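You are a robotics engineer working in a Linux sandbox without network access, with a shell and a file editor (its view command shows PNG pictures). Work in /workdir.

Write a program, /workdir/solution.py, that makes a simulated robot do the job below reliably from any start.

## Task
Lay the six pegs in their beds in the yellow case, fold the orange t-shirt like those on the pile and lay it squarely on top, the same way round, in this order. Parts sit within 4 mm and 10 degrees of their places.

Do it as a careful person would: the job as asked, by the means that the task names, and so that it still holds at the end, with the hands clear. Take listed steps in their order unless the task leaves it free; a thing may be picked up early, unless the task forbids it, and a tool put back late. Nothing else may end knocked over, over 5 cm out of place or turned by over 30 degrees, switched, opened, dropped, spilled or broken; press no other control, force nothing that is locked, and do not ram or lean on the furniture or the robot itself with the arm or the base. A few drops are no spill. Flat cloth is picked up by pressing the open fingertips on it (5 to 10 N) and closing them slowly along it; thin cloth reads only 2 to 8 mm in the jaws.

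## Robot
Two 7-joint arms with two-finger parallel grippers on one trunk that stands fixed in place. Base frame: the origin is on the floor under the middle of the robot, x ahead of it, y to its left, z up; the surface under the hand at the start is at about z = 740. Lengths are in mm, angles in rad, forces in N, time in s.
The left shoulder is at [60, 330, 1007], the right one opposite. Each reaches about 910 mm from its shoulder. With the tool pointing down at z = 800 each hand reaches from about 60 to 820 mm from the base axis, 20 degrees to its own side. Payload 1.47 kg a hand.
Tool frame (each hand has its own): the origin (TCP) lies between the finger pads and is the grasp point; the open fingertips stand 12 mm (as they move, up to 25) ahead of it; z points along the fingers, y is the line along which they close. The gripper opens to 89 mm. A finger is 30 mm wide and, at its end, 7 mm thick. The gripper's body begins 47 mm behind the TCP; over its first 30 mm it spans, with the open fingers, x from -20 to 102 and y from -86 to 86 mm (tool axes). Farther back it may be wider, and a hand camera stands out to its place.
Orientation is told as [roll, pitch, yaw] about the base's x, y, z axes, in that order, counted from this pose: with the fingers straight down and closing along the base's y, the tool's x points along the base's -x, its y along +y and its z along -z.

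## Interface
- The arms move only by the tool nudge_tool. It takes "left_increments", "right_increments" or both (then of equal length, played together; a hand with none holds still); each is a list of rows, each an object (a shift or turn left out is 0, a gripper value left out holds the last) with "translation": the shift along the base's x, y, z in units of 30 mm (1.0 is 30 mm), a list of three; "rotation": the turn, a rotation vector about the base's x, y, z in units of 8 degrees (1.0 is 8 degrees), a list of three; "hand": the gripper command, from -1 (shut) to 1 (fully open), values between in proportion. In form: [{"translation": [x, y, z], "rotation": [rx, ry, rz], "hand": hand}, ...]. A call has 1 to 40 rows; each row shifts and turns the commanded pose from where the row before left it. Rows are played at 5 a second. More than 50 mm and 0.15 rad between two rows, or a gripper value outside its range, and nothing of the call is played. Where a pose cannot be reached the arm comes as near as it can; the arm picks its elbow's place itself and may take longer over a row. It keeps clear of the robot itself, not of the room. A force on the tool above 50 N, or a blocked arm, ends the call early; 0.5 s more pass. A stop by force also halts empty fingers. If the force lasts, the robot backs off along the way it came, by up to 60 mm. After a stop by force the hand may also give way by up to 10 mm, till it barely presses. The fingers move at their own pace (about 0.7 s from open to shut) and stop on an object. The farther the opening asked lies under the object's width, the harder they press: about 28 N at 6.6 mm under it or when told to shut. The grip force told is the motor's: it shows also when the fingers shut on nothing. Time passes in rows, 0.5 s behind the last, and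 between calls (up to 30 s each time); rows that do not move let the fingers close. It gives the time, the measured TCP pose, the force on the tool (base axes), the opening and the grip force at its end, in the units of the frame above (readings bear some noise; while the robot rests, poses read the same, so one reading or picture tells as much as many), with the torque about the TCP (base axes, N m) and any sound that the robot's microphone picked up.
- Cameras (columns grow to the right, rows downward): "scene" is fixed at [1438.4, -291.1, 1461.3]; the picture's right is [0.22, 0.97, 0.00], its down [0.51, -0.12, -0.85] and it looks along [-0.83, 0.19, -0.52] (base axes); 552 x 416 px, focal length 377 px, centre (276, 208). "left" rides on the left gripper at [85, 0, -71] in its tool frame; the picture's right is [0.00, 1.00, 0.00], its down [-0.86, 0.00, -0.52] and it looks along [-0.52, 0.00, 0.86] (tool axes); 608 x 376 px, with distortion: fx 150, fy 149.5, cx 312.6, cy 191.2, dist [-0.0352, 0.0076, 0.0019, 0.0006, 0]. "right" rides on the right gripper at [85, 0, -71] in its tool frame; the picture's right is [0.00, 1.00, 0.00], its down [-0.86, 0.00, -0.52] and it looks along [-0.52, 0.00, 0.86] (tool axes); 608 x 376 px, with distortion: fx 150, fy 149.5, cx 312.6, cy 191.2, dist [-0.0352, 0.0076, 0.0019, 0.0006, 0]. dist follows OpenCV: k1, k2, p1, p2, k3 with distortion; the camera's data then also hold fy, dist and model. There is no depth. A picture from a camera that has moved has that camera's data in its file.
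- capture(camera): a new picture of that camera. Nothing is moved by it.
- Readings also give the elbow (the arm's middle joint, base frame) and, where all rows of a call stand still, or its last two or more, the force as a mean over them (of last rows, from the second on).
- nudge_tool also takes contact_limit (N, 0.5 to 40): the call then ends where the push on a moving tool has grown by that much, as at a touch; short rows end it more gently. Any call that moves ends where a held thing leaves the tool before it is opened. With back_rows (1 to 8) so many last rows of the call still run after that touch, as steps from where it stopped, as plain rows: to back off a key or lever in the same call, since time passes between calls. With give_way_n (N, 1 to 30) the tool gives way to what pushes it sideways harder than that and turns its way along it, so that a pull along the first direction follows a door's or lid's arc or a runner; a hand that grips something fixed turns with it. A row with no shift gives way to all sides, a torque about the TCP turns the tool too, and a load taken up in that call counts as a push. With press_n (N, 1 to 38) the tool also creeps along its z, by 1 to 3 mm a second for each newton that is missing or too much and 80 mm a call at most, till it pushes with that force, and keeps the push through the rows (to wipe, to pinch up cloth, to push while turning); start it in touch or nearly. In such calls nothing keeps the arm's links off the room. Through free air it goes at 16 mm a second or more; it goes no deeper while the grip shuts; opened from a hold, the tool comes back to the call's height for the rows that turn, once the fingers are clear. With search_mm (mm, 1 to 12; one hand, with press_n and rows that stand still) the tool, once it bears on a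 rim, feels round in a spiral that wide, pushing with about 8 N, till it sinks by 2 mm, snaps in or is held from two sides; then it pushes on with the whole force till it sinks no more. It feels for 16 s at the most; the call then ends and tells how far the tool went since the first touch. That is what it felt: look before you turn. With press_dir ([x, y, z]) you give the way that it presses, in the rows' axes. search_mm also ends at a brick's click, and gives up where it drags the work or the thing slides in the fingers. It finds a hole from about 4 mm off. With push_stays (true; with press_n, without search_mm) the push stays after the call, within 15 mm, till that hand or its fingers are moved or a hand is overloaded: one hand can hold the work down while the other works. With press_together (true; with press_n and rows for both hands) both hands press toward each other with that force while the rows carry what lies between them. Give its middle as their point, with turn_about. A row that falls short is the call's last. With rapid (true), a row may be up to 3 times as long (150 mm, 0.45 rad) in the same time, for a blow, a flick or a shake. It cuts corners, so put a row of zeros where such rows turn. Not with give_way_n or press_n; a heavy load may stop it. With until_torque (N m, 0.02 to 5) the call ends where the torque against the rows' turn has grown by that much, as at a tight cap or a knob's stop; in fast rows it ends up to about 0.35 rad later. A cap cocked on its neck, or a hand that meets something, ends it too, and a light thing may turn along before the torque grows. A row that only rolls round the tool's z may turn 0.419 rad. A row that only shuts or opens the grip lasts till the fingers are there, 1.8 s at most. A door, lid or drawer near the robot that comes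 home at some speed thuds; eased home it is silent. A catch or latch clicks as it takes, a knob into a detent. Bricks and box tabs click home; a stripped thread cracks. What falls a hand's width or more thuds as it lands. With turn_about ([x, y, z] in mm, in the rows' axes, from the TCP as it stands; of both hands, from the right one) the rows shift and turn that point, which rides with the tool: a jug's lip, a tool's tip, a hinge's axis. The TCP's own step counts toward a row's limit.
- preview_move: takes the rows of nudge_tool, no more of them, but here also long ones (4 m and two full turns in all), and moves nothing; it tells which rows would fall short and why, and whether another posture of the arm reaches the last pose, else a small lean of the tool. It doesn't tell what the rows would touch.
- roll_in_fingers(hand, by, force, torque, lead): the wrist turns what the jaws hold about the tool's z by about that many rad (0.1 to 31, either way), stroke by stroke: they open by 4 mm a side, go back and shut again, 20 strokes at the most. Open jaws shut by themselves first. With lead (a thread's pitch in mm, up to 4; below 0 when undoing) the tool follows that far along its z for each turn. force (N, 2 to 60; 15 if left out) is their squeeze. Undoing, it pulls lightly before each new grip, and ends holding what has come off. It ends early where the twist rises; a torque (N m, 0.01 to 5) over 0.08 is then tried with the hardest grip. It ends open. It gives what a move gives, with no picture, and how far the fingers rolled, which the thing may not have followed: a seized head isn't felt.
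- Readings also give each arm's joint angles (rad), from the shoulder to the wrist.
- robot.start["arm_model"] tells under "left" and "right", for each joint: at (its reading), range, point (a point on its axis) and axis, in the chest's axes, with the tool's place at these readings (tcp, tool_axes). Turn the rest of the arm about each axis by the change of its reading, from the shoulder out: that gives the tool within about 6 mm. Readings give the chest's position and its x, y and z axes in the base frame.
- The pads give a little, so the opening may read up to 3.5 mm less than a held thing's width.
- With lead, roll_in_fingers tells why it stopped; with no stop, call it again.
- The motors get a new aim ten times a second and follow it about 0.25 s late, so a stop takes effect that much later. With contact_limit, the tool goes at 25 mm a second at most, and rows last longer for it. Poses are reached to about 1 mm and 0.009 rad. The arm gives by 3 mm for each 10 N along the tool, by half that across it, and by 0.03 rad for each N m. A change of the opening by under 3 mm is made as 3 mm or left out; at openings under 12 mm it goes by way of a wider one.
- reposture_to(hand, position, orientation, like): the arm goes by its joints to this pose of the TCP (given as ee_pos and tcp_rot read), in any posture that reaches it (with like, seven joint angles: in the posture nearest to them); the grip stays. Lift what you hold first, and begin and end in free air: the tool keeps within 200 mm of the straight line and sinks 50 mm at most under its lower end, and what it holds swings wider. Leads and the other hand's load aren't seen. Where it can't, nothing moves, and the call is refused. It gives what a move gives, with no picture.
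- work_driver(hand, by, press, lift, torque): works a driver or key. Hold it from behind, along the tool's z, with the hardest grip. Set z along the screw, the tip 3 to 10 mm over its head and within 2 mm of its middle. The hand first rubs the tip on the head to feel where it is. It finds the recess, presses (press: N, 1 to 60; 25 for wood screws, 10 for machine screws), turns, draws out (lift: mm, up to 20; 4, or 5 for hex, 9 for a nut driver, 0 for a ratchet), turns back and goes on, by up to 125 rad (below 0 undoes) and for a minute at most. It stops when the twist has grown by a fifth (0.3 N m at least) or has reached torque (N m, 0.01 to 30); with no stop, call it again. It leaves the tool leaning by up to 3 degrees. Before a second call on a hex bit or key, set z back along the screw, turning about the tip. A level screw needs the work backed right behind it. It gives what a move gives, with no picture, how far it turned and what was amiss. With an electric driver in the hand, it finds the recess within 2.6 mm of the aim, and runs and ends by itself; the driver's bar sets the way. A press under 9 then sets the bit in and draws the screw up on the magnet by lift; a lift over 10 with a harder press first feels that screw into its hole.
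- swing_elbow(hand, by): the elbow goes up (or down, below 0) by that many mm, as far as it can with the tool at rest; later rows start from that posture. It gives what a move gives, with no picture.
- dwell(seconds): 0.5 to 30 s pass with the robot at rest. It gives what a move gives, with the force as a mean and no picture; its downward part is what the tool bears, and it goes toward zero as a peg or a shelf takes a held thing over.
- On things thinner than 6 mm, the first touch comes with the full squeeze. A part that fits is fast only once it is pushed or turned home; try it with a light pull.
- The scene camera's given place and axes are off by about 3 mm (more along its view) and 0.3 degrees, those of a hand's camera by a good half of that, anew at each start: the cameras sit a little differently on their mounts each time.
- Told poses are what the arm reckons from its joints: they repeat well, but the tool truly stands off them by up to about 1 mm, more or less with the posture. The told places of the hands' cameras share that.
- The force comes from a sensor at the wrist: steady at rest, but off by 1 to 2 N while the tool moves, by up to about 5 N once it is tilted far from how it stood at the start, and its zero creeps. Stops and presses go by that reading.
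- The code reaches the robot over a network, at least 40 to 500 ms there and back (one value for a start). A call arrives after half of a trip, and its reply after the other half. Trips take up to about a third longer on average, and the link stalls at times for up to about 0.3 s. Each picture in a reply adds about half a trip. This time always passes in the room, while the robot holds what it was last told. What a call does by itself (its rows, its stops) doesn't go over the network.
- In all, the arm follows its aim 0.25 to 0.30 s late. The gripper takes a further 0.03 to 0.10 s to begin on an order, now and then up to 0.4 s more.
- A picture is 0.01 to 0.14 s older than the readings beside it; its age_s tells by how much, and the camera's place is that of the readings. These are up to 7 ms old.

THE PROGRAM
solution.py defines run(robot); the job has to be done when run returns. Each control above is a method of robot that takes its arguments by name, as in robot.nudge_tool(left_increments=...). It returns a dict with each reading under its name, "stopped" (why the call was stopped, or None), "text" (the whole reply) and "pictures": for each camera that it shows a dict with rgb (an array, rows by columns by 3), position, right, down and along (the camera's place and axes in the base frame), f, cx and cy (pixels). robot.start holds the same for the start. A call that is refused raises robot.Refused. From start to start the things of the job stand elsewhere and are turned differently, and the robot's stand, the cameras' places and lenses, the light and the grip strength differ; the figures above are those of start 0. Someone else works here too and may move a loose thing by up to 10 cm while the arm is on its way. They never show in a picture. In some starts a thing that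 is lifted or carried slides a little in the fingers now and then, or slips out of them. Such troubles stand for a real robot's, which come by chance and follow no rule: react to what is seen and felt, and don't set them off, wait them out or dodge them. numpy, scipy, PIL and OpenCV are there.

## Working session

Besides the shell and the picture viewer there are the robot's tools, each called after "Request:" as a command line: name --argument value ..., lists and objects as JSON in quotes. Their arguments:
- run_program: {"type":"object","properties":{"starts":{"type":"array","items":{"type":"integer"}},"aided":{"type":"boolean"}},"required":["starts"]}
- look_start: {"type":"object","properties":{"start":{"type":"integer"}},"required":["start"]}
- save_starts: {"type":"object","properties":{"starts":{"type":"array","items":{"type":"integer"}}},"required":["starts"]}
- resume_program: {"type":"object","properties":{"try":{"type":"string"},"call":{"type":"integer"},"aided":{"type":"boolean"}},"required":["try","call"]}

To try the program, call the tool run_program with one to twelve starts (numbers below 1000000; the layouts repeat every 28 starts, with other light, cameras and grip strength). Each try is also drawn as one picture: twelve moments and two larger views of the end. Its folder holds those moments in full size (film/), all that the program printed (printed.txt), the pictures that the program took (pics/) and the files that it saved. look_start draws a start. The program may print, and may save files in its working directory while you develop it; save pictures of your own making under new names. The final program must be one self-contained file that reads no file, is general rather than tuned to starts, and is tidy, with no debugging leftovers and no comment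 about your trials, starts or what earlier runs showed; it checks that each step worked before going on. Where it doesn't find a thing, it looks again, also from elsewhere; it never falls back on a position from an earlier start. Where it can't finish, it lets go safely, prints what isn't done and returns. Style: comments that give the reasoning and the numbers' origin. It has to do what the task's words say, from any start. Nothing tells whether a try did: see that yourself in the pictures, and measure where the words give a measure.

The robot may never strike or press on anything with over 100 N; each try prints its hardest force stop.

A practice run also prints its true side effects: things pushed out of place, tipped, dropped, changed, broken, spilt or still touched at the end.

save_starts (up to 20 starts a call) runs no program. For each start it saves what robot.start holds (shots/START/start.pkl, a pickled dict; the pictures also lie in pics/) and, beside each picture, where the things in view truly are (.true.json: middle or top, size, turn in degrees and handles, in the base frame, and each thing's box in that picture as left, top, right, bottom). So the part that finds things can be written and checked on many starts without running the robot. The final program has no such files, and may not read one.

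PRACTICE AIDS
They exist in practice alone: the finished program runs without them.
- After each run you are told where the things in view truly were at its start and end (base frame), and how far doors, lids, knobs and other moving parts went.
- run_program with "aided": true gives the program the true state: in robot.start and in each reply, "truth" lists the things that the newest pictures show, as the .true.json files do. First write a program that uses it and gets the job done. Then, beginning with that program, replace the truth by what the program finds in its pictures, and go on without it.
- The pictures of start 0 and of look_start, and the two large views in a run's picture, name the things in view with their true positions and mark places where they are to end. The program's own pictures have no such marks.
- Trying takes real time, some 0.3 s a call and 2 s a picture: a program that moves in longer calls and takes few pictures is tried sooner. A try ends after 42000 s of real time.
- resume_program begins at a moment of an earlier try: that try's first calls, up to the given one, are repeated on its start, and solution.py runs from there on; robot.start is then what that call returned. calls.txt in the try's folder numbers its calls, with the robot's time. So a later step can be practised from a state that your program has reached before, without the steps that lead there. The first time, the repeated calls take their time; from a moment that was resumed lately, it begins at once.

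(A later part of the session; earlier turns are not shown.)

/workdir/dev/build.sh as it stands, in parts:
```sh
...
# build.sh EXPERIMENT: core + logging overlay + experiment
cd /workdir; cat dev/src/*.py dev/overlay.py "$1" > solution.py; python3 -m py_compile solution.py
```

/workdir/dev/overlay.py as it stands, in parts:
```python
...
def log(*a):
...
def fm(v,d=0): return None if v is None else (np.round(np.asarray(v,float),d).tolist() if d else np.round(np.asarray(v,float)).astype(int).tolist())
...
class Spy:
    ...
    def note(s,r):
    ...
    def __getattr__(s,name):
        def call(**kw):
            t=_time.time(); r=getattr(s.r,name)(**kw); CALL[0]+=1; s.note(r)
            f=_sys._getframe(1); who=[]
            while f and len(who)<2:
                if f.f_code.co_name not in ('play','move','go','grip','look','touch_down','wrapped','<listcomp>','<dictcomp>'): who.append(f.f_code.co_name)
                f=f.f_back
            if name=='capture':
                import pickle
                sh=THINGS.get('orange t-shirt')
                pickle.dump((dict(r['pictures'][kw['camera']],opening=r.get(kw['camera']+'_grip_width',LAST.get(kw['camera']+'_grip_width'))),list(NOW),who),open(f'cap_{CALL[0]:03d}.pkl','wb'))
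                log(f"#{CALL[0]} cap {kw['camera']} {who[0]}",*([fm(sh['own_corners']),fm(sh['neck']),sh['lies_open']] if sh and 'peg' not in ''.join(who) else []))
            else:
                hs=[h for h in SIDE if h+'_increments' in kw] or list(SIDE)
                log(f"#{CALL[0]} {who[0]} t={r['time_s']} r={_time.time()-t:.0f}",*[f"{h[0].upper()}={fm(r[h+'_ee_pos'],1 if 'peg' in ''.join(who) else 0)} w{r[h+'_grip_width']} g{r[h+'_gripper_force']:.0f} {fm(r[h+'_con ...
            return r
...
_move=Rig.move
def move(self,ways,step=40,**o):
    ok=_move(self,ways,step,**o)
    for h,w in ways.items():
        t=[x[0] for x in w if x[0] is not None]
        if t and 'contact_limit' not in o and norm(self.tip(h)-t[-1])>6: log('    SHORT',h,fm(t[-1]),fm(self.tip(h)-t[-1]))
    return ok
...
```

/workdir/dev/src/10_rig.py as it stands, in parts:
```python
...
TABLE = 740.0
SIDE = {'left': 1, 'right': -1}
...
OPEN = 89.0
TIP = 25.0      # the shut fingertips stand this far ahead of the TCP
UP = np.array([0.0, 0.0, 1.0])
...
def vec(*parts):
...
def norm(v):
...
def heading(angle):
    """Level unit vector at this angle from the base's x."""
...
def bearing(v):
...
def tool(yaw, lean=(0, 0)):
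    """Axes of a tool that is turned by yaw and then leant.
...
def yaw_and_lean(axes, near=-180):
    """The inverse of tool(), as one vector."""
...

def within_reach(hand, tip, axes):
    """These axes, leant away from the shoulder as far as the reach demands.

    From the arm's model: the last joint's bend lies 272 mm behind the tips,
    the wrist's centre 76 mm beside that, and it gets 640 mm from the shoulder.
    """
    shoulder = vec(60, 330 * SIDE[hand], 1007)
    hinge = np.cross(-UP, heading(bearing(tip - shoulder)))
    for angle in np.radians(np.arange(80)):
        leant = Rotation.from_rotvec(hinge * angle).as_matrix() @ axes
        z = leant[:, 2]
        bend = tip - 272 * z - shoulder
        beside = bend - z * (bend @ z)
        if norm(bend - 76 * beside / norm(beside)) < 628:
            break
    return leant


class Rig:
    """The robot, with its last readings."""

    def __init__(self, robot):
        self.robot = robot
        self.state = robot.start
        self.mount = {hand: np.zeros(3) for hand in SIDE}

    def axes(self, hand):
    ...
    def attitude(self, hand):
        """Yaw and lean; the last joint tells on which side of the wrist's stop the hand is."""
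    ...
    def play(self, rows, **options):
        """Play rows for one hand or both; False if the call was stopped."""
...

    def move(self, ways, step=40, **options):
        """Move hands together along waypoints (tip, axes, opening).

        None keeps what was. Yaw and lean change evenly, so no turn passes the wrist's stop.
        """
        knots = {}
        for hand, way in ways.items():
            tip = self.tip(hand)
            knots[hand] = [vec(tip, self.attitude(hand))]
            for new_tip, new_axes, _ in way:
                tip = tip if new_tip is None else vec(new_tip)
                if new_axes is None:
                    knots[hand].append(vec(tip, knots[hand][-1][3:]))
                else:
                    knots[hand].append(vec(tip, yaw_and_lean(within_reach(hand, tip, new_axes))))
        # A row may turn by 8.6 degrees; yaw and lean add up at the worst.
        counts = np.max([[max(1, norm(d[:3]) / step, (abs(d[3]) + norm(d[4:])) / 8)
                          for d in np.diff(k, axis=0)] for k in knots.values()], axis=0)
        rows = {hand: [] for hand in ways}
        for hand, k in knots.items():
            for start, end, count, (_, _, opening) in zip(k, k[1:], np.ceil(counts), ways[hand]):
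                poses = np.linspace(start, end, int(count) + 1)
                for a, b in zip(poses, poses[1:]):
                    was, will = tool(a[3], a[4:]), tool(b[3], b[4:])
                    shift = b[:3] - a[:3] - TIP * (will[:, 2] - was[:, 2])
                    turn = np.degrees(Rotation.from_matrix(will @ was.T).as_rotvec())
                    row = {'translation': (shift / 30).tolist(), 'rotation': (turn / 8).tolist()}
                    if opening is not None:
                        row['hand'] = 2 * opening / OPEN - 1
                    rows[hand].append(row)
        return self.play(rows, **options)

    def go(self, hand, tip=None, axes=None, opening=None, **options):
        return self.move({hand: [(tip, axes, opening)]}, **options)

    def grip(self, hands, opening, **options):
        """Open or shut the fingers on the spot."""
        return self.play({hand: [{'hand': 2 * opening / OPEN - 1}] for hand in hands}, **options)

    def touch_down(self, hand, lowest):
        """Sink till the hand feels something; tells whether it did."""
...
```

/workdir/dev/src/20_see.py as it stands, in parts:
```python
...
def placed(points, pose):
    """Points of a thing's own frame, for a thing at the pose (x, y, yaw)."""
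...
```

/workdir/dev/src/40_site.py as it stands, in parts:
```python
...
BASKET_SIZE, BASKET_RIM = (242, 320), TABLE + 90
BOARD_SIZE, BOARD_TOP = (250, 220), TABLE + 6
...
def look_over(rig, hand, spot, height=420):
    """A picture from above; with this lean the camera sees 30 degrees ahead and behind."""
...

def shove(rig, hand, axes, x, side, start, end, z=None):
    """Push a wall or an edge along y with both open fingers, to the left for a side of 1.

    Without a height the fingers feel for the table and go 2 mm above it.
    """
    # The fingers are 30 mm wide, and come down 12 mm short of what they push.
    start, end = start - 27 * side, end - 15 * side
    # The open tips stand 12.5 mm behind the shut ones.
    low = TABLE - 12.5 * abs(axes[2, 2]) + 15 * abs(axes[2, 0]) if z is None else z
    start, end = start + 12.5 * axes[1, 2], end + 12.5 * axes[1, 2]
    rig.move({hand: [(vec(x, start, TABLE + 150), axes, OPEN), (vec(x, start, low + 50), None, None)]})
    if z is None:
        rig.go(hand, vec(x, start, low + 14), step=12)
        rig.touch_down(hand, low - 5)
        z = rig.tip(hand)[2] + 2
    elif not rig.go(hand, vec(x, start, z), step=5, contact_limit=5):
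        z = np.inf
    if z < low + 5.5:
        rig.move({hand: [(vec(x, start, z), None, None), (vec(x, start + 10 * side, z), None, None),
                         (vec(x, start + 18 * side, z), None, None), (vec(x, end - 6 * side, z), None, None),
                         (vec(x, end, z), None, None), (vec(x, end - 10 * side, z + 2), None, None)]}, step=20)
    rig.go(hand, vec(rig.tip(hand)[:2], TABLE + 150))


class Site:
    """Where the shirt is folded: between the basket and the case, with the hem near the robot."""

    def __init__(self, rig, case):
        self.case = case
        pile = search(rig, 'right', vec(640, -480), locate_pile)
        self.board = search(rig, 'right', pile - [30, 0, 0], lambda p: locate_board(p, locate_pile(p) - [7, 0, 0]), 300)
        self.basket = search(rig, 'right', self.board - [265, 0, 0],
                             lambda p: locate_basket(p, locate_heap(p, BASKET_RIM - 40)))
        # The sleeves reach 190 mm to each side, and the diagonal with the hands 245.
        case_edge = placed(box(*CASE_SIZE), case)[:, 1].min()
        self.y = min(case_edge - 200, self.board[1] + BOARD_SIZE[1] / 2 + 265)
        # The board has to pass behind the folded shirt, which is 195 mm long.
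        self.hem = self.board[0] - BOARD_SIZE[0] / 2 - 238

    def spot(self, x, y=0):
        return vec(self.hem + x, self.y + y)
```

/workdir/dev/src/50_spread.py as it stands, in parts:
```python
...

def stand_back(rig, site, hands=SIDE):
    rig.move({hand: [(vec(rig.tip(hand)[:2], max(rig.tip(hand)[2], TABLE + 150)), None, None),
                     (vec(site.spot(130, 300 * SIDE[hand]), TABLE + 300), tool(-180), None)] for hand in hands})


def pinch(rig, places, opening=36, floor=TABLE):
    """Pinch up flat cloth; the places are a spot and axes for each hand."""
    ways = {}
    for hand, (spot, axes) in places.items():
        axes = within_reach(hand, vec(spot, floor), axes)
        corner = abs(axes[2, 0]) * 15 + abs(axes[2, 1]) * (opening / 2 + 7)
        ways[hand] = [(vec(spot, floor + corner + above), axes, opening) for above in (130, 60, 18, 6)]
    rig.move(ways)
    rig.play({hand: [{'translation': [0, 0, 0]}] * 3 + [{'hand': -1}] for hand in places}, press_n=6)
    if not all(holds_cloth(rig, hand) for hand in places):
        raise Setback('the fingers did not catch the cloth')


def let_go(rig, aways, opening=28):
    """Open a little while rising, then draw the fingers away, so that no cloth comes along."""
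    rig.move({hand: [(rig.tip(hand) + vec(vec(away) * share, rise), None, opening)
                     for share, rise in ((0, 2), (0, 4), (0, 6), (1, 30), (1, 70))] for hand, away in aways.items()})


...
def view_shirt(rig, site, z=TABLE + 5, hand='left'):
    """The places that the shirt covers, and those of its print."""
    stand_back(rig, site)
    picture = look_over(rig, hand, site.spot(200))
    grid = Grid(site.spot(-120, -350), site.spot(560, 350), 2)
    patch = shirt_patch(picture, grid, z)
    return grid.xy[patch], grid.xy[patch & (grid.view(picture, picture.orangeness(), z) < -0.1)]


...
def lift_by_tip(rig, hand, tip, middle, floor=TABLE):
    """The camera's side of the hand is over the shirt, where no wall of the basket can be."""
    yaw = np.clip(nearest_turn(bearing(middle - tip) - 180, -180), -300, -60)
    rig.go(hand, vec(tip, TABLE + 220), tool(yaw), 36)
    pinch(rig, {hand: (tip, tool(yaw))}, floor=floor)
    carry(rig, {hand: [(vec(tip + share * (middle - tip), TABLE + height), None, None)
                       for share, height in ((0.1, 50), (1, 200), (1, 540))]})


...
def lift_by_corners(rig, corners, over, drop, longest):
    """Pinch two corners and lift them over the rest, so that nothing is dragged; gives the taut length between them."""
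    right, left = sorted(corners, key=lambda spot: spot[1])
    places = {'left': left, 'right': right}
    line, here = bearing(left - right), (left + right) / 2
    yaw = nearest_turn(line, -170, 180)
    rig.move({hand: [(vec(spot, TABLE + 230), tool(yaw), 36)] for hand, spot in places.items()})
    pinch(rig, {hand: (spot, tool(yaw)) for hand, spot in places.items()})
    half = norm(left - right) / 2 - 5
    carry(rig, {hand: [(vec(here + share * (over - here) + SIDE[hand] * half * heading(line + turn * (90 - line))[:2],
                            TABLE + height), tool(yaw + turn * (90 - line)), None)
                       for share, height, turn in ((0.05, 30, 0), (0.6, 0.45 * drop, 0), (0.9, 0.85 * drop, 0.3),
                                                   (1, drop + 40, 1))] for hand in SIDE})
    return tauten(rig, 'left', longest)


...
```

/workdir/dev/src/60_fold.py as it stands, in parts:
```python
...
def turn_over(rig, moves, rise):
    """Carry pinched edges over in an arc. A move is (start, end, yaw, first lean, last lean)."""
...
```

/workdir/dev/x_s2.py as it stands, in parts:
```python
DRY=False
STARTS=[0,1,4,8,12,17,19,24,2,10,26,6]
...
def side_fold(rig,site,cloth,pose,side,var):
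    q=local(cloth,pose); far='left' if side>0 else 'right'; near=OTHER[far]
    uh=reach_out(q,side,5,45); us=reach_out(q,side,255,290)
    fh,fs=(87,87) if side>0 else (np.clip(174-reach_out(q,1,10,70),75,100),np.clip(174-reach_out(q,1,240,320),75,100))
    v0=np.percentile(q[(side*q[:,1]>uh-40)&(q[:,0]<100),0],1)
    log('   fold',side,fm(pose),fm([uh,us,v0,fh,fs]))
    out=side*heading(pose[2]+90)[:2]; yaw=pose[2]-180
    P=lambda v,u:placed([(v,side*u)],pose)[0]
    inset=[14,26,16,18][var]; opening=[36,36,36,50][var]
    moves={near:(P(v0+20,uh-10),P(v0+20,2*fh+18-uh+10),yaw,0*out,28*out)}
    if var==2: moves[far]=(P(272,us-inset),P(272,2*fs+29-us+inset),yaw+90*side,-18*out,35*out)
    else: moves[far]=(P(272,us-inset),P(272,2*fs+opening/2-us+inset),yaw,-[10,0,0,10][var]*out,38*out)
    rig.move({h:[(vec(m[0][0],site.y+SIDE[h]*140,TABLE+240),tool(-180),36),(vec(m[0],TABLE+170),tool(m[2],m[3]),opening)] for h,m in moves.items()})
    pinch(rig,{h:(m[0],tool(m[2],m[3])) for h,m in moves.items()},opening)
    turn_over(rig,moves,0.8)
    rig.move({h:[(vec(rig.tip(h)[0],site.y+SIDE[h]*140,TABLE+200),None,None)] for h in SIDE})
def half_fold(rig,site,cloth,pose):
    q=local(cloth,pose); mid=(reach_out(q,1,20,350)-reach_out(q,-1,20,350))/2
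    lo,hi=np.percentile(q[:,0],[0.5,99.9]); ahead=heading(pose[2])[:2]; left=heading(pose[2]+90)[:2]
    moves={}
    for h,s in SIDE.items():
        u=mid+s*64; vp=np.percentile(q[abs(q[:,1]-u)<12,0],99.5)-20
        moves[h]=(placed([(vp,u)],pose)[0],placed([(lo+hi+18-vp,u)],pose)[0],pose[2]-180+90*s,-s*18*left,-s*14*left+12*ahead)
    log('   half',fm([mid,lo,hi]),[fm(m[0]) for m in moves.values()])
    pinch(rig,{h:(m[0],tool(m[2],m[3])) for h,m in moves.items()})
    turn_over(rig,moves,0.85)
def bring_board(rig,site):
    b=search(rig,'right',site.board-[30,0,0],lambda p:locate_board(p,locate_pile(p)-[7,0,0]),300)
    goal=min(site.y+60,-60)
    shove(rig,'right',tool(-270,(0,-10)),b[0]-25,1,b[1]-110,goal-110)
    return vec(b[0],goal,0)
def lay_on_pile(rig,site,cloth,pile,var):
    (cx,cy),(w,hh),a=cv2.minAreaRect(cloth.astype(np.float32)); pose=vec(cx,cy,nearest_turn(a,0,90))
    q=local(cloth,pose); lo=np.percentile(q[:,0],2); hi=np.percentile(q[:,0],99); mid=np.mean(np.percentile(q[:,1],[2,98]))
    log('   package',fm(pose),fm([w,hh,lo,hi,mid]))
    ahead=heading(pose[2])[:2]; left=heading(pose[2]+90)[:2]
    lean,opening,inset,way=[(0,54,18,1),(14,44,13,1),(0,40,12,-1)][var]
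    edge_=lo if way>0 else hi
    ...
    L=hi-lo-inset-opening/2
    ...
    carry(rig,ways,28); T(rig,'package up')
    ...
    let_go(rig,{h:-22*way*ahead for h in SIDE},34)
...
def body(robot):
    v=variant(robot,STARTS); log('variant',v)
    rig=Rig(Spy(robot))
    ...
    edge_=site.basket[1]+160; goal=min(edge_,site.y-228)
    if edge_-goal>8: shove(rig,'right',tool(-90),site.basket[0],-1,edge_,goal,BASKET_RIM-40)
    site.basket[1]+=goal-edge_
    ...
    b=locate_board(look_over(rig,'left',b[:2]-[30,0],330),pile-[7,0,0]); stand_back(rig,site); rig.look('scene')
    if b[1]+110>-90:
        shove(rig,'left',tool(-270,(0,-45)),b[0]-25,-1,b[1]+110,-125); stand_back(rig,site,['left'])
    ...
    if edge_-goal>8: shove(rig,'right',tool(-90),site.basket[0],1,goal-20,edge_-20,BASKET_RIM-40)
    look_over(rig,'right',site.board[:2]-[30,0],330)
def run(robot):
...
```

View /workdir/tmp/m1.png

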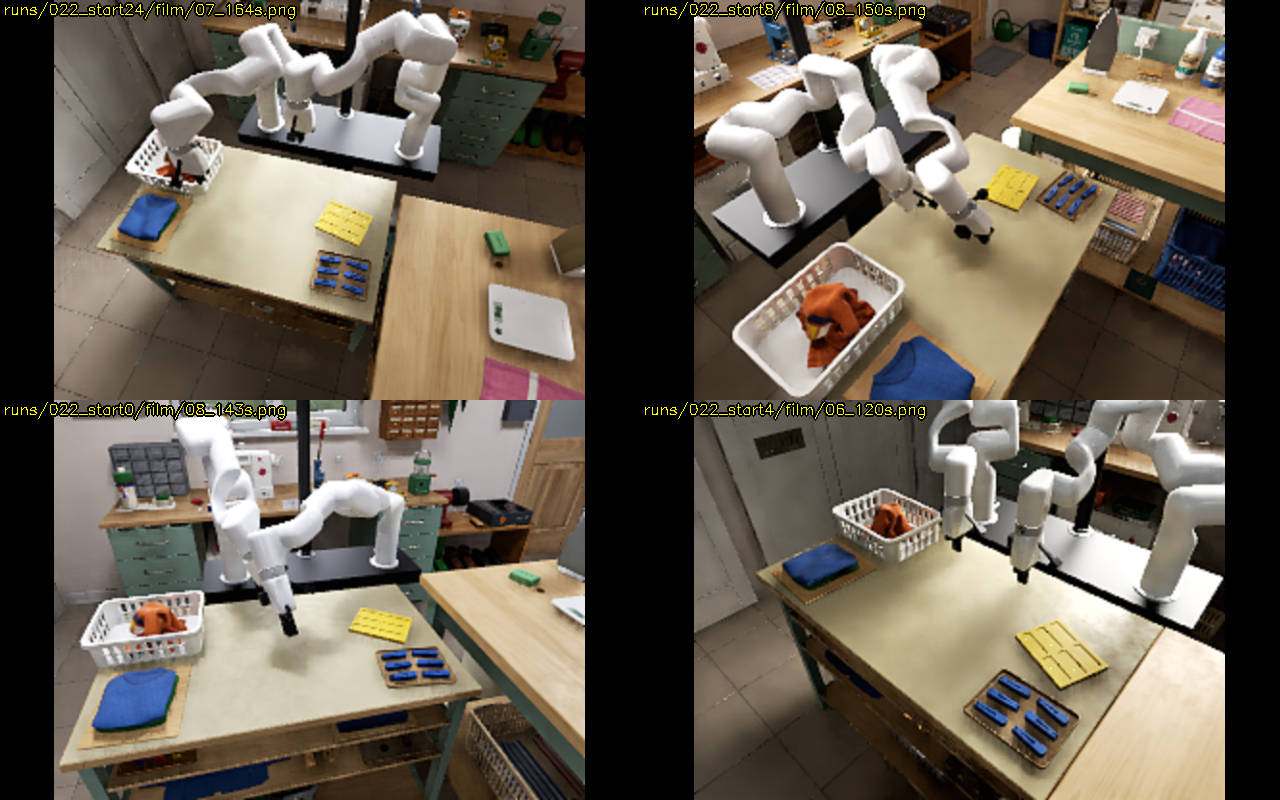

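```bash
cd /workdir; python3 - <<'E'
s=open('dev/src/10_rig.py').read()
a=s.index('def within_reach'); b=s.index('class Rig')
s=s[:a]+'''def shoulder(hand):
    return vec(60, 330 * SIDE[hand], 1007)


def within_reach(hand, tip, axes, most=80):
    """These axes, leant away from the shoulder as far as the reach demands.

    From the arm's model: the last joint's bend lies 272 mm behind the tips,
    the wrist's centre 76 mm beside that, and it gets 640 mm from the shoulder.
    """
    hinge = np.cross(-UP, heading(bearing(tip - shoulder(hand))))
    for angle in np.radians(np.arange(most)):
        leant = Rotation.from_rotvec(hinge * angle).as_matrix() @ axes
        z = leant[:, 2]
        bend = tip - 272 * z - shoulder(hand)
        beside = bend - z * (bend @ z)
        if norm(bend - 76 * beside / norm(beside)) < 628:
            break
    return leant


def leg(hand, start, tip, axes, count):
    """Poses (tip, yaw, lean) in even steps from a start; None keeps what was.

    As it is the yaw and the lean that change evenly, no turn passes the wrist's stop.
    """
    tip = start[:3] if tip is None else tip
    if axes is None:
        return np.linspace(start, vec(tip, start[3:]), count + 1)
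    poses = np.linspace(start, vec(tip, yaw_and_lean(within_reach(hand, tip, axes))), count + 1)
    for row, pose in enumerate(poses[:-1]):
        pose[3:] = yaw_and_lean(within_reach(hand, pose[:3], tool(pose[3], pose[4:]), 1 + 3 * row), pose[3])
    return poses


'''+s[b:]
a=s.index('    def move('); b=s.index('    def go(')
s=s[:a]+'''    def move(self, ways, step=40, **options):
        """Move hands together along waypoints (tip, axes, opening); None keeps what was."""
        starts = {hand: vec(self.tip(hand), self.attitude(hand)) for hand in ways}
        rows = {hand: [] for hand in ways}
        for stage in zip(*ways.values()):
            count, excess = 1, 1
            for _ in range(5):
                count = int(np.ceil(count * max(excess, 1) - 1e-6))
                legs = [leg(hand, starts[hand], tip, axes, count) for hand, (tip, axes, _) in zip(ways, stage)]
                # A row may turn by 8.6 degrees; yaw and lean add up at the worst.
                excess = max(max(norm(d[:3]) / step, (abs(d[3]) + norm(d[4:])) / 8)
                             for poses in legs for d in np.diff(poses, axis=0))
                if excess < 1.001:
                    break
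            for hand, poses, (_, _, opening) in zip(ways, legs, stage):
                starts[hand] = poses[-1]
                for a, b in zip(poses, poses[1:]):
                    was, will = tool(a[3], a[4:]), tool(b[3], b[4:])
                    shift = b[:3] - a[:3] - TIP * (will[:, 2] - was[:, 2])
                    turn = np.degrees(Rotation.from_matrix(will @ was.T).as_rotvec())
                    row = {'translation': (shift / 30).tolist(), 'rotation': (turn / 8).tolist()}
                    if opening is not None:
                        row['hand'] = 2 * opening / OPEN - 1
                    rows[hand].append(row)
        return self.play(rows, **options)

    def hover(self, hand, tip, axes, splay=20):
        """Go to a pose in free air with the elbow splayed outward, away from the other arm.

        Rows leave the elbow to drift. Here the first joint turns outward and the third
        back by as much; the pose itself decides the others, so rough angles do.
        """
        axes = within_reach(hand, tip, axes)
        inward = -SIDE[hand] * bearing(tip - shoulder(hand))
        like = [inward - splay, 30, splay, 90, 0, 60, SIDE[hand] * (yaw_and_lean(axes)[0] + 180) + inward]
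        try:
            self.state = self.robot.reposture_to(
                hand=hand, position=(tip - TIP * axes[:, 2]).tolist(), like=np.radians(like).tolist(),
                orientation=Rotation.from_matrix(axes @ tool(0).T).as_euler('xyz').tolist())
        except self.robot.Refused:
            self.go(hand, tip, axes)

'''+s[b:]
open('dev/src/10_rig.py','w').write(s)

s=open('dev/src/40_site.py').read()
a=s.index('def shove('); b=s.index('class Site')
s=s[:a]+'''def shove_basket(rig, basket, by):
    """Push the basket along y by its left wall, with both open fingers, which keeps it square."""
    side = np.sign(by)
    # At the height of the fingers the wall stands 10 mm inside the rim's edge; they are 30 mm wide.
    touch = basket[1] + BASKET_SIZE[1] / 2 - 5 - 15 * side
    start, z = touch - 22 * side, BASKET_RIM - 40
    rig.hover('right', vec(basket[0], start, TABLE + 200), tool(-90))
    rig.go('right', vec(basket[0], start, BASKET_RIM + 10), opening=OPEN)
    if rig.go('right', vec(basket[0], start, z), step=5, contact_limit=5):
        rig.move({'right': [(vec(basket[0], y, z), None, None)
                            for y in (touch, touch + by, touch + by - 10 * side)]}, step=12)
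    rig.go('right', vec(rig.tip('right')[:2], TABLE + 200))


def slide_board(rig, board, goal):
    """Press two fingertips on the board's right margin and slide it, pile and all, to the goal.

    They stand nearer to the robot than the board's middle, where the hand need
    not lean, and 4 mm inside its edge, which keeps the hand off the pile.
    """
    start, end = (placed([(-40, 4 - BOARD_SIZE[1] / 2)], pose)[0] for pose in (board, goal))
    # At this opening the tips stand 6.5 mm behind the shut ones.
    z = BOARD_TOP - 6.5
    rig.hover('right', vec(start, TABLE + 200), tool(board[2] - 270))
    rig.move({'right': [(vec(start, z + above), tool(board[2] - 270), 70) for above in (60, 18, 6)]})
    rig.play({'right': [{'translation': [0, 0, 0]}] * 3}, press_n=12)
    # Easing in and out keeps the top shirt from sliding.
    count, z = int(np.clip(norm(end - start) / 15, 4, 38)), rig.tip('right')[2]
    shares = (1 - np.cos(np.linspace(0, np.pi, count + 1)[1:])) / 2
    rig.move({'right': [(vec(start + share * (end - start), z), tool(board[2] + share * (goal[2] - board[2]) - 270), None)
                        for share in shares]}, press_n=12)
    rig.move({'right': [(vec(end, z + above), tool(goal[2] - 270), None) for above in (20, 200)]})


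'''+s[b:]
open('dev/src/40_site.py','w').write(s)

s=open('dev/src/50_spread.py').read()
a=s.index('def stand_back('); b=s.index('def pinch(')
s=s[:a]+'''def rise(rig, hands=SIDE, height=TABLE + 190):
    low = [hand for hand in hands if rig.tip(hand)[2] < height - 10]
    if low:
        rig.move({hand: [(vec(rig.tip(hand)[:2], height), rig.axes(hand), None)] for hand in low})


def stand_back(rig, site, hands=SIDE):
    rise(rig, hands)
    for hand in hands:
        spot = vec(site.spot(130, 300 * SIDE[hand]), TABLE + 280)
        if norm(spot - rig.tip(hand)) > 10:
            rig.hover(hand, spot, tool(-180))


'''+s[b:]
s=s.replace('''def pinch(rig, places, opening=36, floor=TABLE):
    """Pinch up flat cloth; the places are a spot and axes for each hand."""
    ways = {}
''','''def pinch(rig, places, opening=36, floor=TABLE, hover=True):
    """Pinch up flat cloth; the places are a spot and axes for each hand."""
    ways = {}
    for hand, (spot, axes) in places.items() if hover else ():
        rig.hover(hand, vec(spot, TABLE + 190), axes)
''').replace("for above in (130, 60, 18, 6)]","for above in (60, 18, 6)]")
s=s.replace("""vec(vec(away) * share, rise), None, opening)
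                     for share, rise in ((0, 2), (0, 4), (0, 6), (1, 30), (1, 70))]""","""vec(vec(away) * share, up), rig.axes(hand), opening)
                     for share, up in ((0, 2), (0, 4), (0, 6), (1, 30), (1, 55))]""")
s=s.replace("""    stand_back(rig, site)
    picture = look_over(rig, hand, site.spot(200))
""","""    stand_back(rig, site)
    picture = look_over(rig, hand, site.spot(200))
    stand_back(rig, site)
""")
s=s.replace("    rig.go(hand, vec(tip, TABLE + 220), tool(yaw), 36)\n","")
s=s.replace("TABLE + height), None, None)\n                       for share, height in ((0.1, 50), (1, 200), (1, 540))]","TABLE + height), tool(yaw), None)\n                       for share, height in ((0.1, 50), (1, 200), (1, 530))]")
s=s.replace("    rig.move({hand: [(vec(spot, TABLE + 230), tool(yaw), 36)] for hand, spot in places.items()})\n","")
open('dev/src/50_spread.py','w').write(s)

s=open('dev/overlay.py').read()
s=s.replace("""{fm(r[h+'_contact_force'])}" for h in hs]""","""{fm(r[h+'_contact_force'])}"+(f" e{fm(r[h+'_elbow'])} j{fm(np.degrees(r[h+'_joint angles']))}" if 'reach' in r['text'] or name=='reposture_to' else '') for h in hs]""")
s=s.replace("hs=[h for h in SIDE if h+'_increments' in kw] or list(SIDE)","hs=[h for h in SIDE if h+'_increments' in kw or kw.get('hand')==h] or list(SIDE)")
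s=s.replace("t=_time.time(); r=getattr(s.r,name)(**kw); CALL[0]+=1; s.note(r)","""t=_time.time()
            try: r=getattr(s.r,name)(**kw)
            except s.Refused as e: CALL[0]+=1; log('    REFUSED',name,kw.get('hand'),fm(kw.get('position')),str(e)[:200]); raise
            CALL[0]+=1; s.note(r)""")
open('dev/overlay.py','w').write(s)

s=open('dev/x_s2.py').read()
a=s.index("    rig.move({h:[(vec(m[0][0],site.y+SIDE[h]*140"); b=s.index("def half_fold")
s=s[:a]+'''    m=moves[far]; rig.hover(far,vec(m[0],TABLE+190),tool(m[2],m[3]),45)
    m=moves[near]; rig.hover(near,vec(m[0][0],site.y-side*140,TABLE+190),tool(m[2]),0)
    rig.move({near:[(vec(m[0][0],site.y-side*110,TABLE+60),None,36),(vec(m[0],TABLE+45),tool(m[2],m[3]),None)]})
    pinch(rig,{h:(m[0],tool(m[2],m[3])) for h,m in moves.items()},opening,hover=False)
    turn_over(rig,moves,0.8)
    rig.move({far:[(rig.tip(far)+[0,0,50],tool(moves[far][2]),None),(vec(rig.tip(far)[0],site.y+side*160,TABLE+190),tool(moves[far][2]),None)],
              near:[(vec(rig.tip(near)[0],site.y-side*40,TABLE+85),None,None),(vec(rig.tip(near)[0],site.y-side*160,TABLE+190),tool(-180),None)]})
'''+s[b:]
a=s.index("    shove(rig,'right',tool(-270,(0,-10))"); b=s.index("def lay_on_pile")
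s=s[:a]+'''    slide_board(rig,b,vec(b[0],goal,0))
    return vec(b[0],goal,0)
'''+s[b:]
s=s.replace("if edge_-goal>8: shove(rig,'right',tool(-90),site.basket[0],-1,edge_,goal,BASKET_RIM-40)","if edge_-goal>8: shove_basket(rig,site.basket,goal-edge_)")
a=s.index("    if b[1]+110>-90:"); b=s.index("    look_over(rig,'right',site.board[:2]-[30,0],330)")
s=s[:a]+'''    slide_board(rig,b,site.board)
    if edge_-goal>8: shove_basket(rig,site.basket,edge_-goal)
'''+s[b:]
open('dev/x_s2.py','w').write(s)
E
sed 's/^DRY=False/DRY=True/; s/^STARTS=.*/STARTS=[24,26,17,8]/; s/v=variant(robot,STARTS); log/v=[7,1,8,2][variant(robot,STARTS)]; log/' dev/x_s2.py > tmp/x_dry.py; sh dev/build.sh tmp/x_dry.py
```

```text
(no output)
```

Request:
run_program --starts '[24,26,17,8]' --aided true

```text
start 24: the program ran to its end; ended at 248 s after 96 calls; force stops 0; side effects: line tee pile was pushed out of place; picture: runs/023_start24/film.png
truly, at the start (base frame, mm): yellow peg case middle [509.0, 132.0, 747.0], turned 78.0 degrees; blue storm peg middle [675.0, 120.0, 752.0], turned 98.0 degrees; blue storm peg middle [672.0, 214.0, 752.0], turned 85.0 degrees; blue storm peg middle [719.0, 121.0, 752.0], turned -84.0 degrees; blue storm peg middle [716.0, 215.0, 752.0], turned -94.0 degrees; blue storm peg middle [763.0, 123.0, 752.0], turned 96.0 degrees; blue storm peg middle [760.0, 217.0, 752.0], turned 87.0 degrees; orange t-shirt middle [432.0, -549.0, 778.0], its own corners (two of the hem, then the upper outer ends) [[528.0, -518.0, 747.0], [436.0, -514.0, 745.0], [363.0, -477.0, 748.0], [466.0, -645.0, 745.0]], the middle of its top edge [337.0, -590.0, 755.0], 23% lying open; laundry soap bar middle [530.0, 640.0, 875.0], turned -160.0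 degrees; kitchen scale middle [760.0, 720.0, 869.0], turned 0.0 degrees; kitchen scale tare button middle [815.0, 634.0, 879.0], slid to -0.0 (shut 0.0, open 2.0)
truly, at the end (base frame, mm): yellow peg case middle [509.0, 132.0, 747.0], turned 78.0 degrees; blue storm peg middle [675.0, 120.0, 752.0], turned 98.0 degrees; blue storm peg middle [672.0, 214.0, 752.0], turned 85.0 degrees; blue storm peg middle [719.0, 121.0, 752.0], turned -84.0 degrees; blue storm peg middle [716.0, 215.0, 752.0], turned -94.0 degrees; blue storm peg middle [763.0, 123.0, 752.0], turned 96.0 degrees; blue storm peg middle [760.0, 217.0, 752.0], turned 87.0 degrees; orange t-shirt middle [431.0, -596.0, 778.0], its own corners (two of the hem, then the upper outer ends) [[528.0, -564.0, 747.0], [436.0, -561.0, 745.0], [362.0, -524.0, 748.0], [466.0, -692.0, 745.0]], the middle of its top edge [337.0, -637.0, 755.0], 23% lying open; small white clothes basket middle [429.0, -607.0, 785.0], turned 90.0 degrees; folded blue t-shirt middle [777.0, -262.0, 769.0], turned -2.0 degrees; folded green t-shirt middle [728.0, -337.0, 750.0], turned 65.0 degrees; t-shirt pile board middle [687.0, -589.0, 743.0], turned 91.0 degrees; peg tray middle [717.0, 168.0, 746.0], turned 92.0 degrees
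truly, parts that move: kitchen scale tare button slides from 0 (shut) to 2 (open) mm: -0 at the start, -0 to -0 on the way, -0 at the end; blue mailer front wall turns from 90 (shut) to 0 (open) degrees: 0 at the start, 0 to 0 on the way, 0 at the end; blue mailer right front ear turns from 90 (shut) to 0 (open) degrees: -0 at the start, -0 to -0 on the way, -0 at the end

start 26: the program ran to its end; ended at 234 s after 95 calls; force stops 0; side effects: line tee pile was pushed out of place; picture: runs/023_start26/film.png
truly, at the start (base frame, mm): yellow peg case middle [473.0, 308.0, 747.0], turned -122.0 degrees; blue storm peg middle [641.0, 328.0, 752.0], turned 96.0 degrees; blue storm peg middle [641.0, 422.0, 752.0], turned 83.0 degrees; blue storm peg middle [685.0, 328.0, 752.0], turned -86.0 degrees; blue storm peg middle [685.0, 422.0, 752.0], turned -96.0 degrees; blue storm peg middle [729.0, 328.0, 752.0], turned 94.0 degrees; blue storm peg middle [729.0, 422.0, 752.0], turned 85.0 degrees; orange t-shirt middle [382.0, -354.0, 778.0], its own corners (two of the hem, then the upper outer ends) [[479.0, -322.0, 747.0], [387.0, -318.0, 745.0], [314.0, -281.0, 748.0], [417.0, -449.0, 745.0]], the middle of its top edge [288.0, -394.0, 755.0], 23% lying open; small white clothes basket middle [381.0, -364.0, 785.0], turned 90.0 degrees
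truly, at the end (base frame, mm): yellow peg case middle [473.0, 308.0, 747.0], turned -122.0 degrees; blue storm peg middle [641.0, 328.0, 752.0], turned 96.0 degrees; blue storm peg middle [641.0, 422.0, 752.0], turned 83.0 degrees; blue storm peg middle [685.0, 328.0, 752.0], turned -86.0 degrees; blue storm peg middle [685.0, 422.0, 752.0], turned -96.0 degrees; blue storm peg middle [729.0, 328.0, 752.0], turned 94.0 degrees; blue storm peg middle [729.0, 422.0, 752.0], turned 85.0 degrees; orange t-shirt middle [381.0, -403.0, 778.0], its own corners (two of the hem, then the upper outer ends) [[478.0, -371.0, 747.0], [386.0, -368.0, 745.0], [313.0, -331.0, 748.0], [416.0, -499.0, 745.0]], the middle of its top edge [287.0, -444.0, 755.0], 23% lying open; small white clothes basket middle [380.0, -414.0, 785.0], turned 90.0 degrees; folded blue t-shirt middle [722.0, -108.0, 770.0], turned 35.0 degrees; folded green t-shirt middle [690.0, -173.0, 750.0], turned 66.0 degrees; t-shirt pile board middle [653.0, -399.0, 743.0], turned 87.0 degrees
truly, parts that move: blue mailer right front ear turns from 90 (shut) to 0 (open) degrees: -0 at the start, -0 to -0 on the way, -0 at the end; blue mailer front wall turns from 90 (shut) to 0 (open) degrees: 0 at the start, 0 to 0 on the way, 0 at the end

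start 17: the program ran to its end; ended at 283 s after 106 calls; force stops 0; side effects: none; picture: runs/023_start17/film.png
truly, at the start (base frame, mm): yellow peg case middle [531.0, 293.0, 747.0], turned -19.0 degrees; blue storm peg middle [722.0, 209.0, 752.0], turned 97.0 degrees; blue storm peg middle [721.0, 303.0, 752.0], turned 84.0 degrees; blue storm peg middle [766.0, 209.0, 752.0], turned -85.0 degrees; blue storm peg middle [765.0, 303.0, 752.0], turned -95.0 degrees; blue storm peg middle [810.0, 209.0, 752.0], turned 95.0 degrees; blue storm peg middle [809.0, 304.0, 752.0], turned 86.0 degrees; orange t-shirt middle [481.0, -450.0, 778.0], its own corners (two of the hem, then the upper outer ends) [[578.0, -418.0, 747.0], [486.0, -414.0, 745.0], [413.0, -377.0, 748.0], [516.0, -545.0, 745.0]], the middle of its top edge [387.0, -490.0, 755.0], 23% lying open; peg tray middle [765.0, 256.0, 746.0], turned 91.0 degrees; small white clothes basket middle [480.0, -460.0, 785.0], turned 90.0 degrees
truly, at the end (base frame, mm): yellow peg case middle [531.0, 293.0, 747.0], turned -19.0 degrees; blue storm peg middle [722.0, 209.0, 752.0], turned 97.0 degrees; blue storm peg middle [721.0, 303.0, 752.0], turned 84.0 degrees; blue storm peg middle [766.0, 209.0, 752.0], turned -85.0 degrees; blue storm peg middle [765.0, 303.0, 752.0], turned -95.0 degrees; blue storm peg middle [810.0, 209.0, 752.0], turned 95.0 degrees; blue storm peg middle [809.0, 304.0, 752.0], turned 86.0 degrees; orange t-shirt middle [481.0, -450.0, 778.0], its own corners (two of the hem, then the upper outer ends) [[578.0, -418.0, 747.0], [486.0, -414.0, 745.0], [413.0, -377.0, 748.0], [516.0, -545.0, 745.0]], the middle of its top edge [387.0, -490.0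, 755.0], 23% lying open; folded blue t-shirt middle [769.0, -61.0, 776.0], turned 84.0 degrees; folded green t-shirt middle [767.0, -61.0, 756.0], turned 83.0 degrees; t-shirt pile board middle [769.0, -69.0, 743.0], turned 87.0 degrees; small white clothes basket middle [480.0, -460.0, 785.0], turned 90.0 degrees; peg tray middle [765.0, 256.0, 746.0], turned 91.0 degrees

start 8: the program ran to its end; ended at 262 s after 95 calls; force stops 0; side effects: line tee pile was pushed out of place; line tee basket was pushed out of place; picture: runs/023_start8/film.png
truly, at the start (base frame, mm): yellow peg case middle [588.0, 186.0, 747.0], turned 94.0 degrees; blue storm peg middle [720.0, 229.0, 752.0], turned 89.0 degrees; blue storm peg middle [732.0, 323.0, 752.0], turned 76.0 degrees; blue storm peg middle [764.0, 223.0, 752.0], turned -93.0 degrees; blue storm peg middle [776.0, 317.0, 752.0], turned -103.0 degrees; blue storm peg middle [808.0, 218.0, 752.0], turned 87.0 degrees; blue storm peg middle [820.0, 311.0, 752.0], turned 78.0 degrees; orange t-shirt middle [471.0, -420.0, 778.0], its own corners (two of the hem, then the upper outer ends) [[568.0, -391.0, 747.0], [476.0, -385.0, 745.0], [404.0, -346.0, 748.0], [502.0, -516.0, 745.0]], the middle of its top edge [375.0, -458.0, 755.0], 23% lying open; laundry soap bar middle [580.0, 740.0, 875.0], turned -160.0 degrees; small white clothes basket middle [469.0, -431.0, 785.0], turned 88.0 degrees
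truly, at the end (base frame, mm): yellow peg case middle [559.0, 233.0, 747.0], turned 96.0 degrees; blue storm peg middle [720.0, 229.0, 752.0], turned 89.0 degrees; blue storm peg middle [732.0, 323.0, 752.0], turned 76.0 degrees; blue storm peg middle [764.0, 223.0, 752.0], turned -93.0 degrees; blue storm peg middle [776.0, 317.0, 752.0], turned -103.0 degrees; blue storm peg middle [808.0, 218.0, 752.0], turned 87.0 degrees; blue storm peg middle [820.0, 311.0, 752.0], turned 78.0 degrees; orange t-shirt middle [472.0, -493.0, 777.0], its own corners (two of the hem, then the upper outer ends) [[569.0, -461.0, 747.0], [477.0, -458.0, 745.0], [404.0, -421.0, 748.0], [507.0, -589.0, 745.0]], the middle of its top edge [378.0, -534.0, 755.0], 23% lying open; small white clothes basket middle [471.0, -504.0, 785.0], turned 90.0 degrees; folded blue t-shirt middle [819.0, -111.0, 766.0], turned 35.0 degrees; folded green t-shirt middle [772.0, -213.0, 750.0], turned 73.0 degrees; t-shirt pile board middle [743.0, -491.0, 743.0], turned 88.0 degrees; peg tray middle [770.0, 270.0, 746.0], turned 83.0 degrees
```

```bash
cd /workdir; for s in 24 26 17 8; do echo == $s; grep -B1 -E "SHORT|Setback|Error|REFUSED" runs/023_start$s/log.txt | grep -v "^--" | grep -v "raise\|File" | cut -c1-400 | head -20; done
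```

```text
== 24
#91 slide_board t=236.6 r=6 R=[641, -698, 766] w70.4 g0 [1, -1, 0] row 2 (right hand): the held thing left the tool
    SHORT right [640, -262, 741] [1, -437, -1]
<run_path>.Setback: the pile's board is not in view
== 26
#91 slide_board t=223.5 r=4 R=[602, -501, 765] w69.9 g0 [0, 0, 0] row 2 (right hand): the held thing left the tool
    SHORT right [606, -166, 740] [-4, -335, 0]
<run_path>.Setback: the pile is not in view
== 17
#87 slide_board t=234.5 r=7 R=[707, -163, 813] w70.4 g0 [0, 0, 0] row 3 (right hand): the held thing left the tool
    SHORT right [711, -166, 939] [-4, 3, -152]
<run_path>.Setback: the pile's board is not in view
== 8
#91 slide_board t=250.8 r=5 R=[697, -594, 765] w70.3 g0 [0, 0, -1] row 2 (right hand): the held thing left the tool
    SHORT right [699, -166, 740] [-2, -428, -1]
<run_path>.Setback: the pile is not in view
```

```bash
cd /workdir; ls; ls dev dev/src; wc -l dev/src/*.py dev/x_s2.py dev/overlay.py; ls runs | tail -20
```

```text
__pycache__
dev
log.txt
pics
runs
shots
solution.py
start0
tmp
dev:
base.py
build.sh
crops.py
e1.py
e10.py
e11.py
e12.py
e13.py
e2.py
e3.py
e4.py
e5.py
e6.py
e7.py
e8.py
e9.py
lib.py
mk.sh
montage.py
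overlay.py
picio.py
showcap.py
src
src_pegs_ok
x_pegs.py
x_probe.py
x_s1.py
x_s2.py

dev/src:
10_rig.py
20_see.py
30_pegs.py
40_site.py
50_spread.py
60_fold.py
  193 dev/src/10_rig.py
  198 dev/src/20_see.py
  264 dev/src/30_pegs.py
  133 dev/src/40_site.py
  224 dev/src/50_spread.py
   11 dev/src/60_fold.py
  156 dev/x_s2.py
   62 dev/overlay.py
 1241 total
019_start8
020_start15
021_start0
021_start1
021_start12
021_start17
021_start19
021_start24
021_start4
021_start8
022_start0
022_start1
022_start17
022_start24
022_start4
022_start8
023_start17
023_start24
023_start26
023_start8
```

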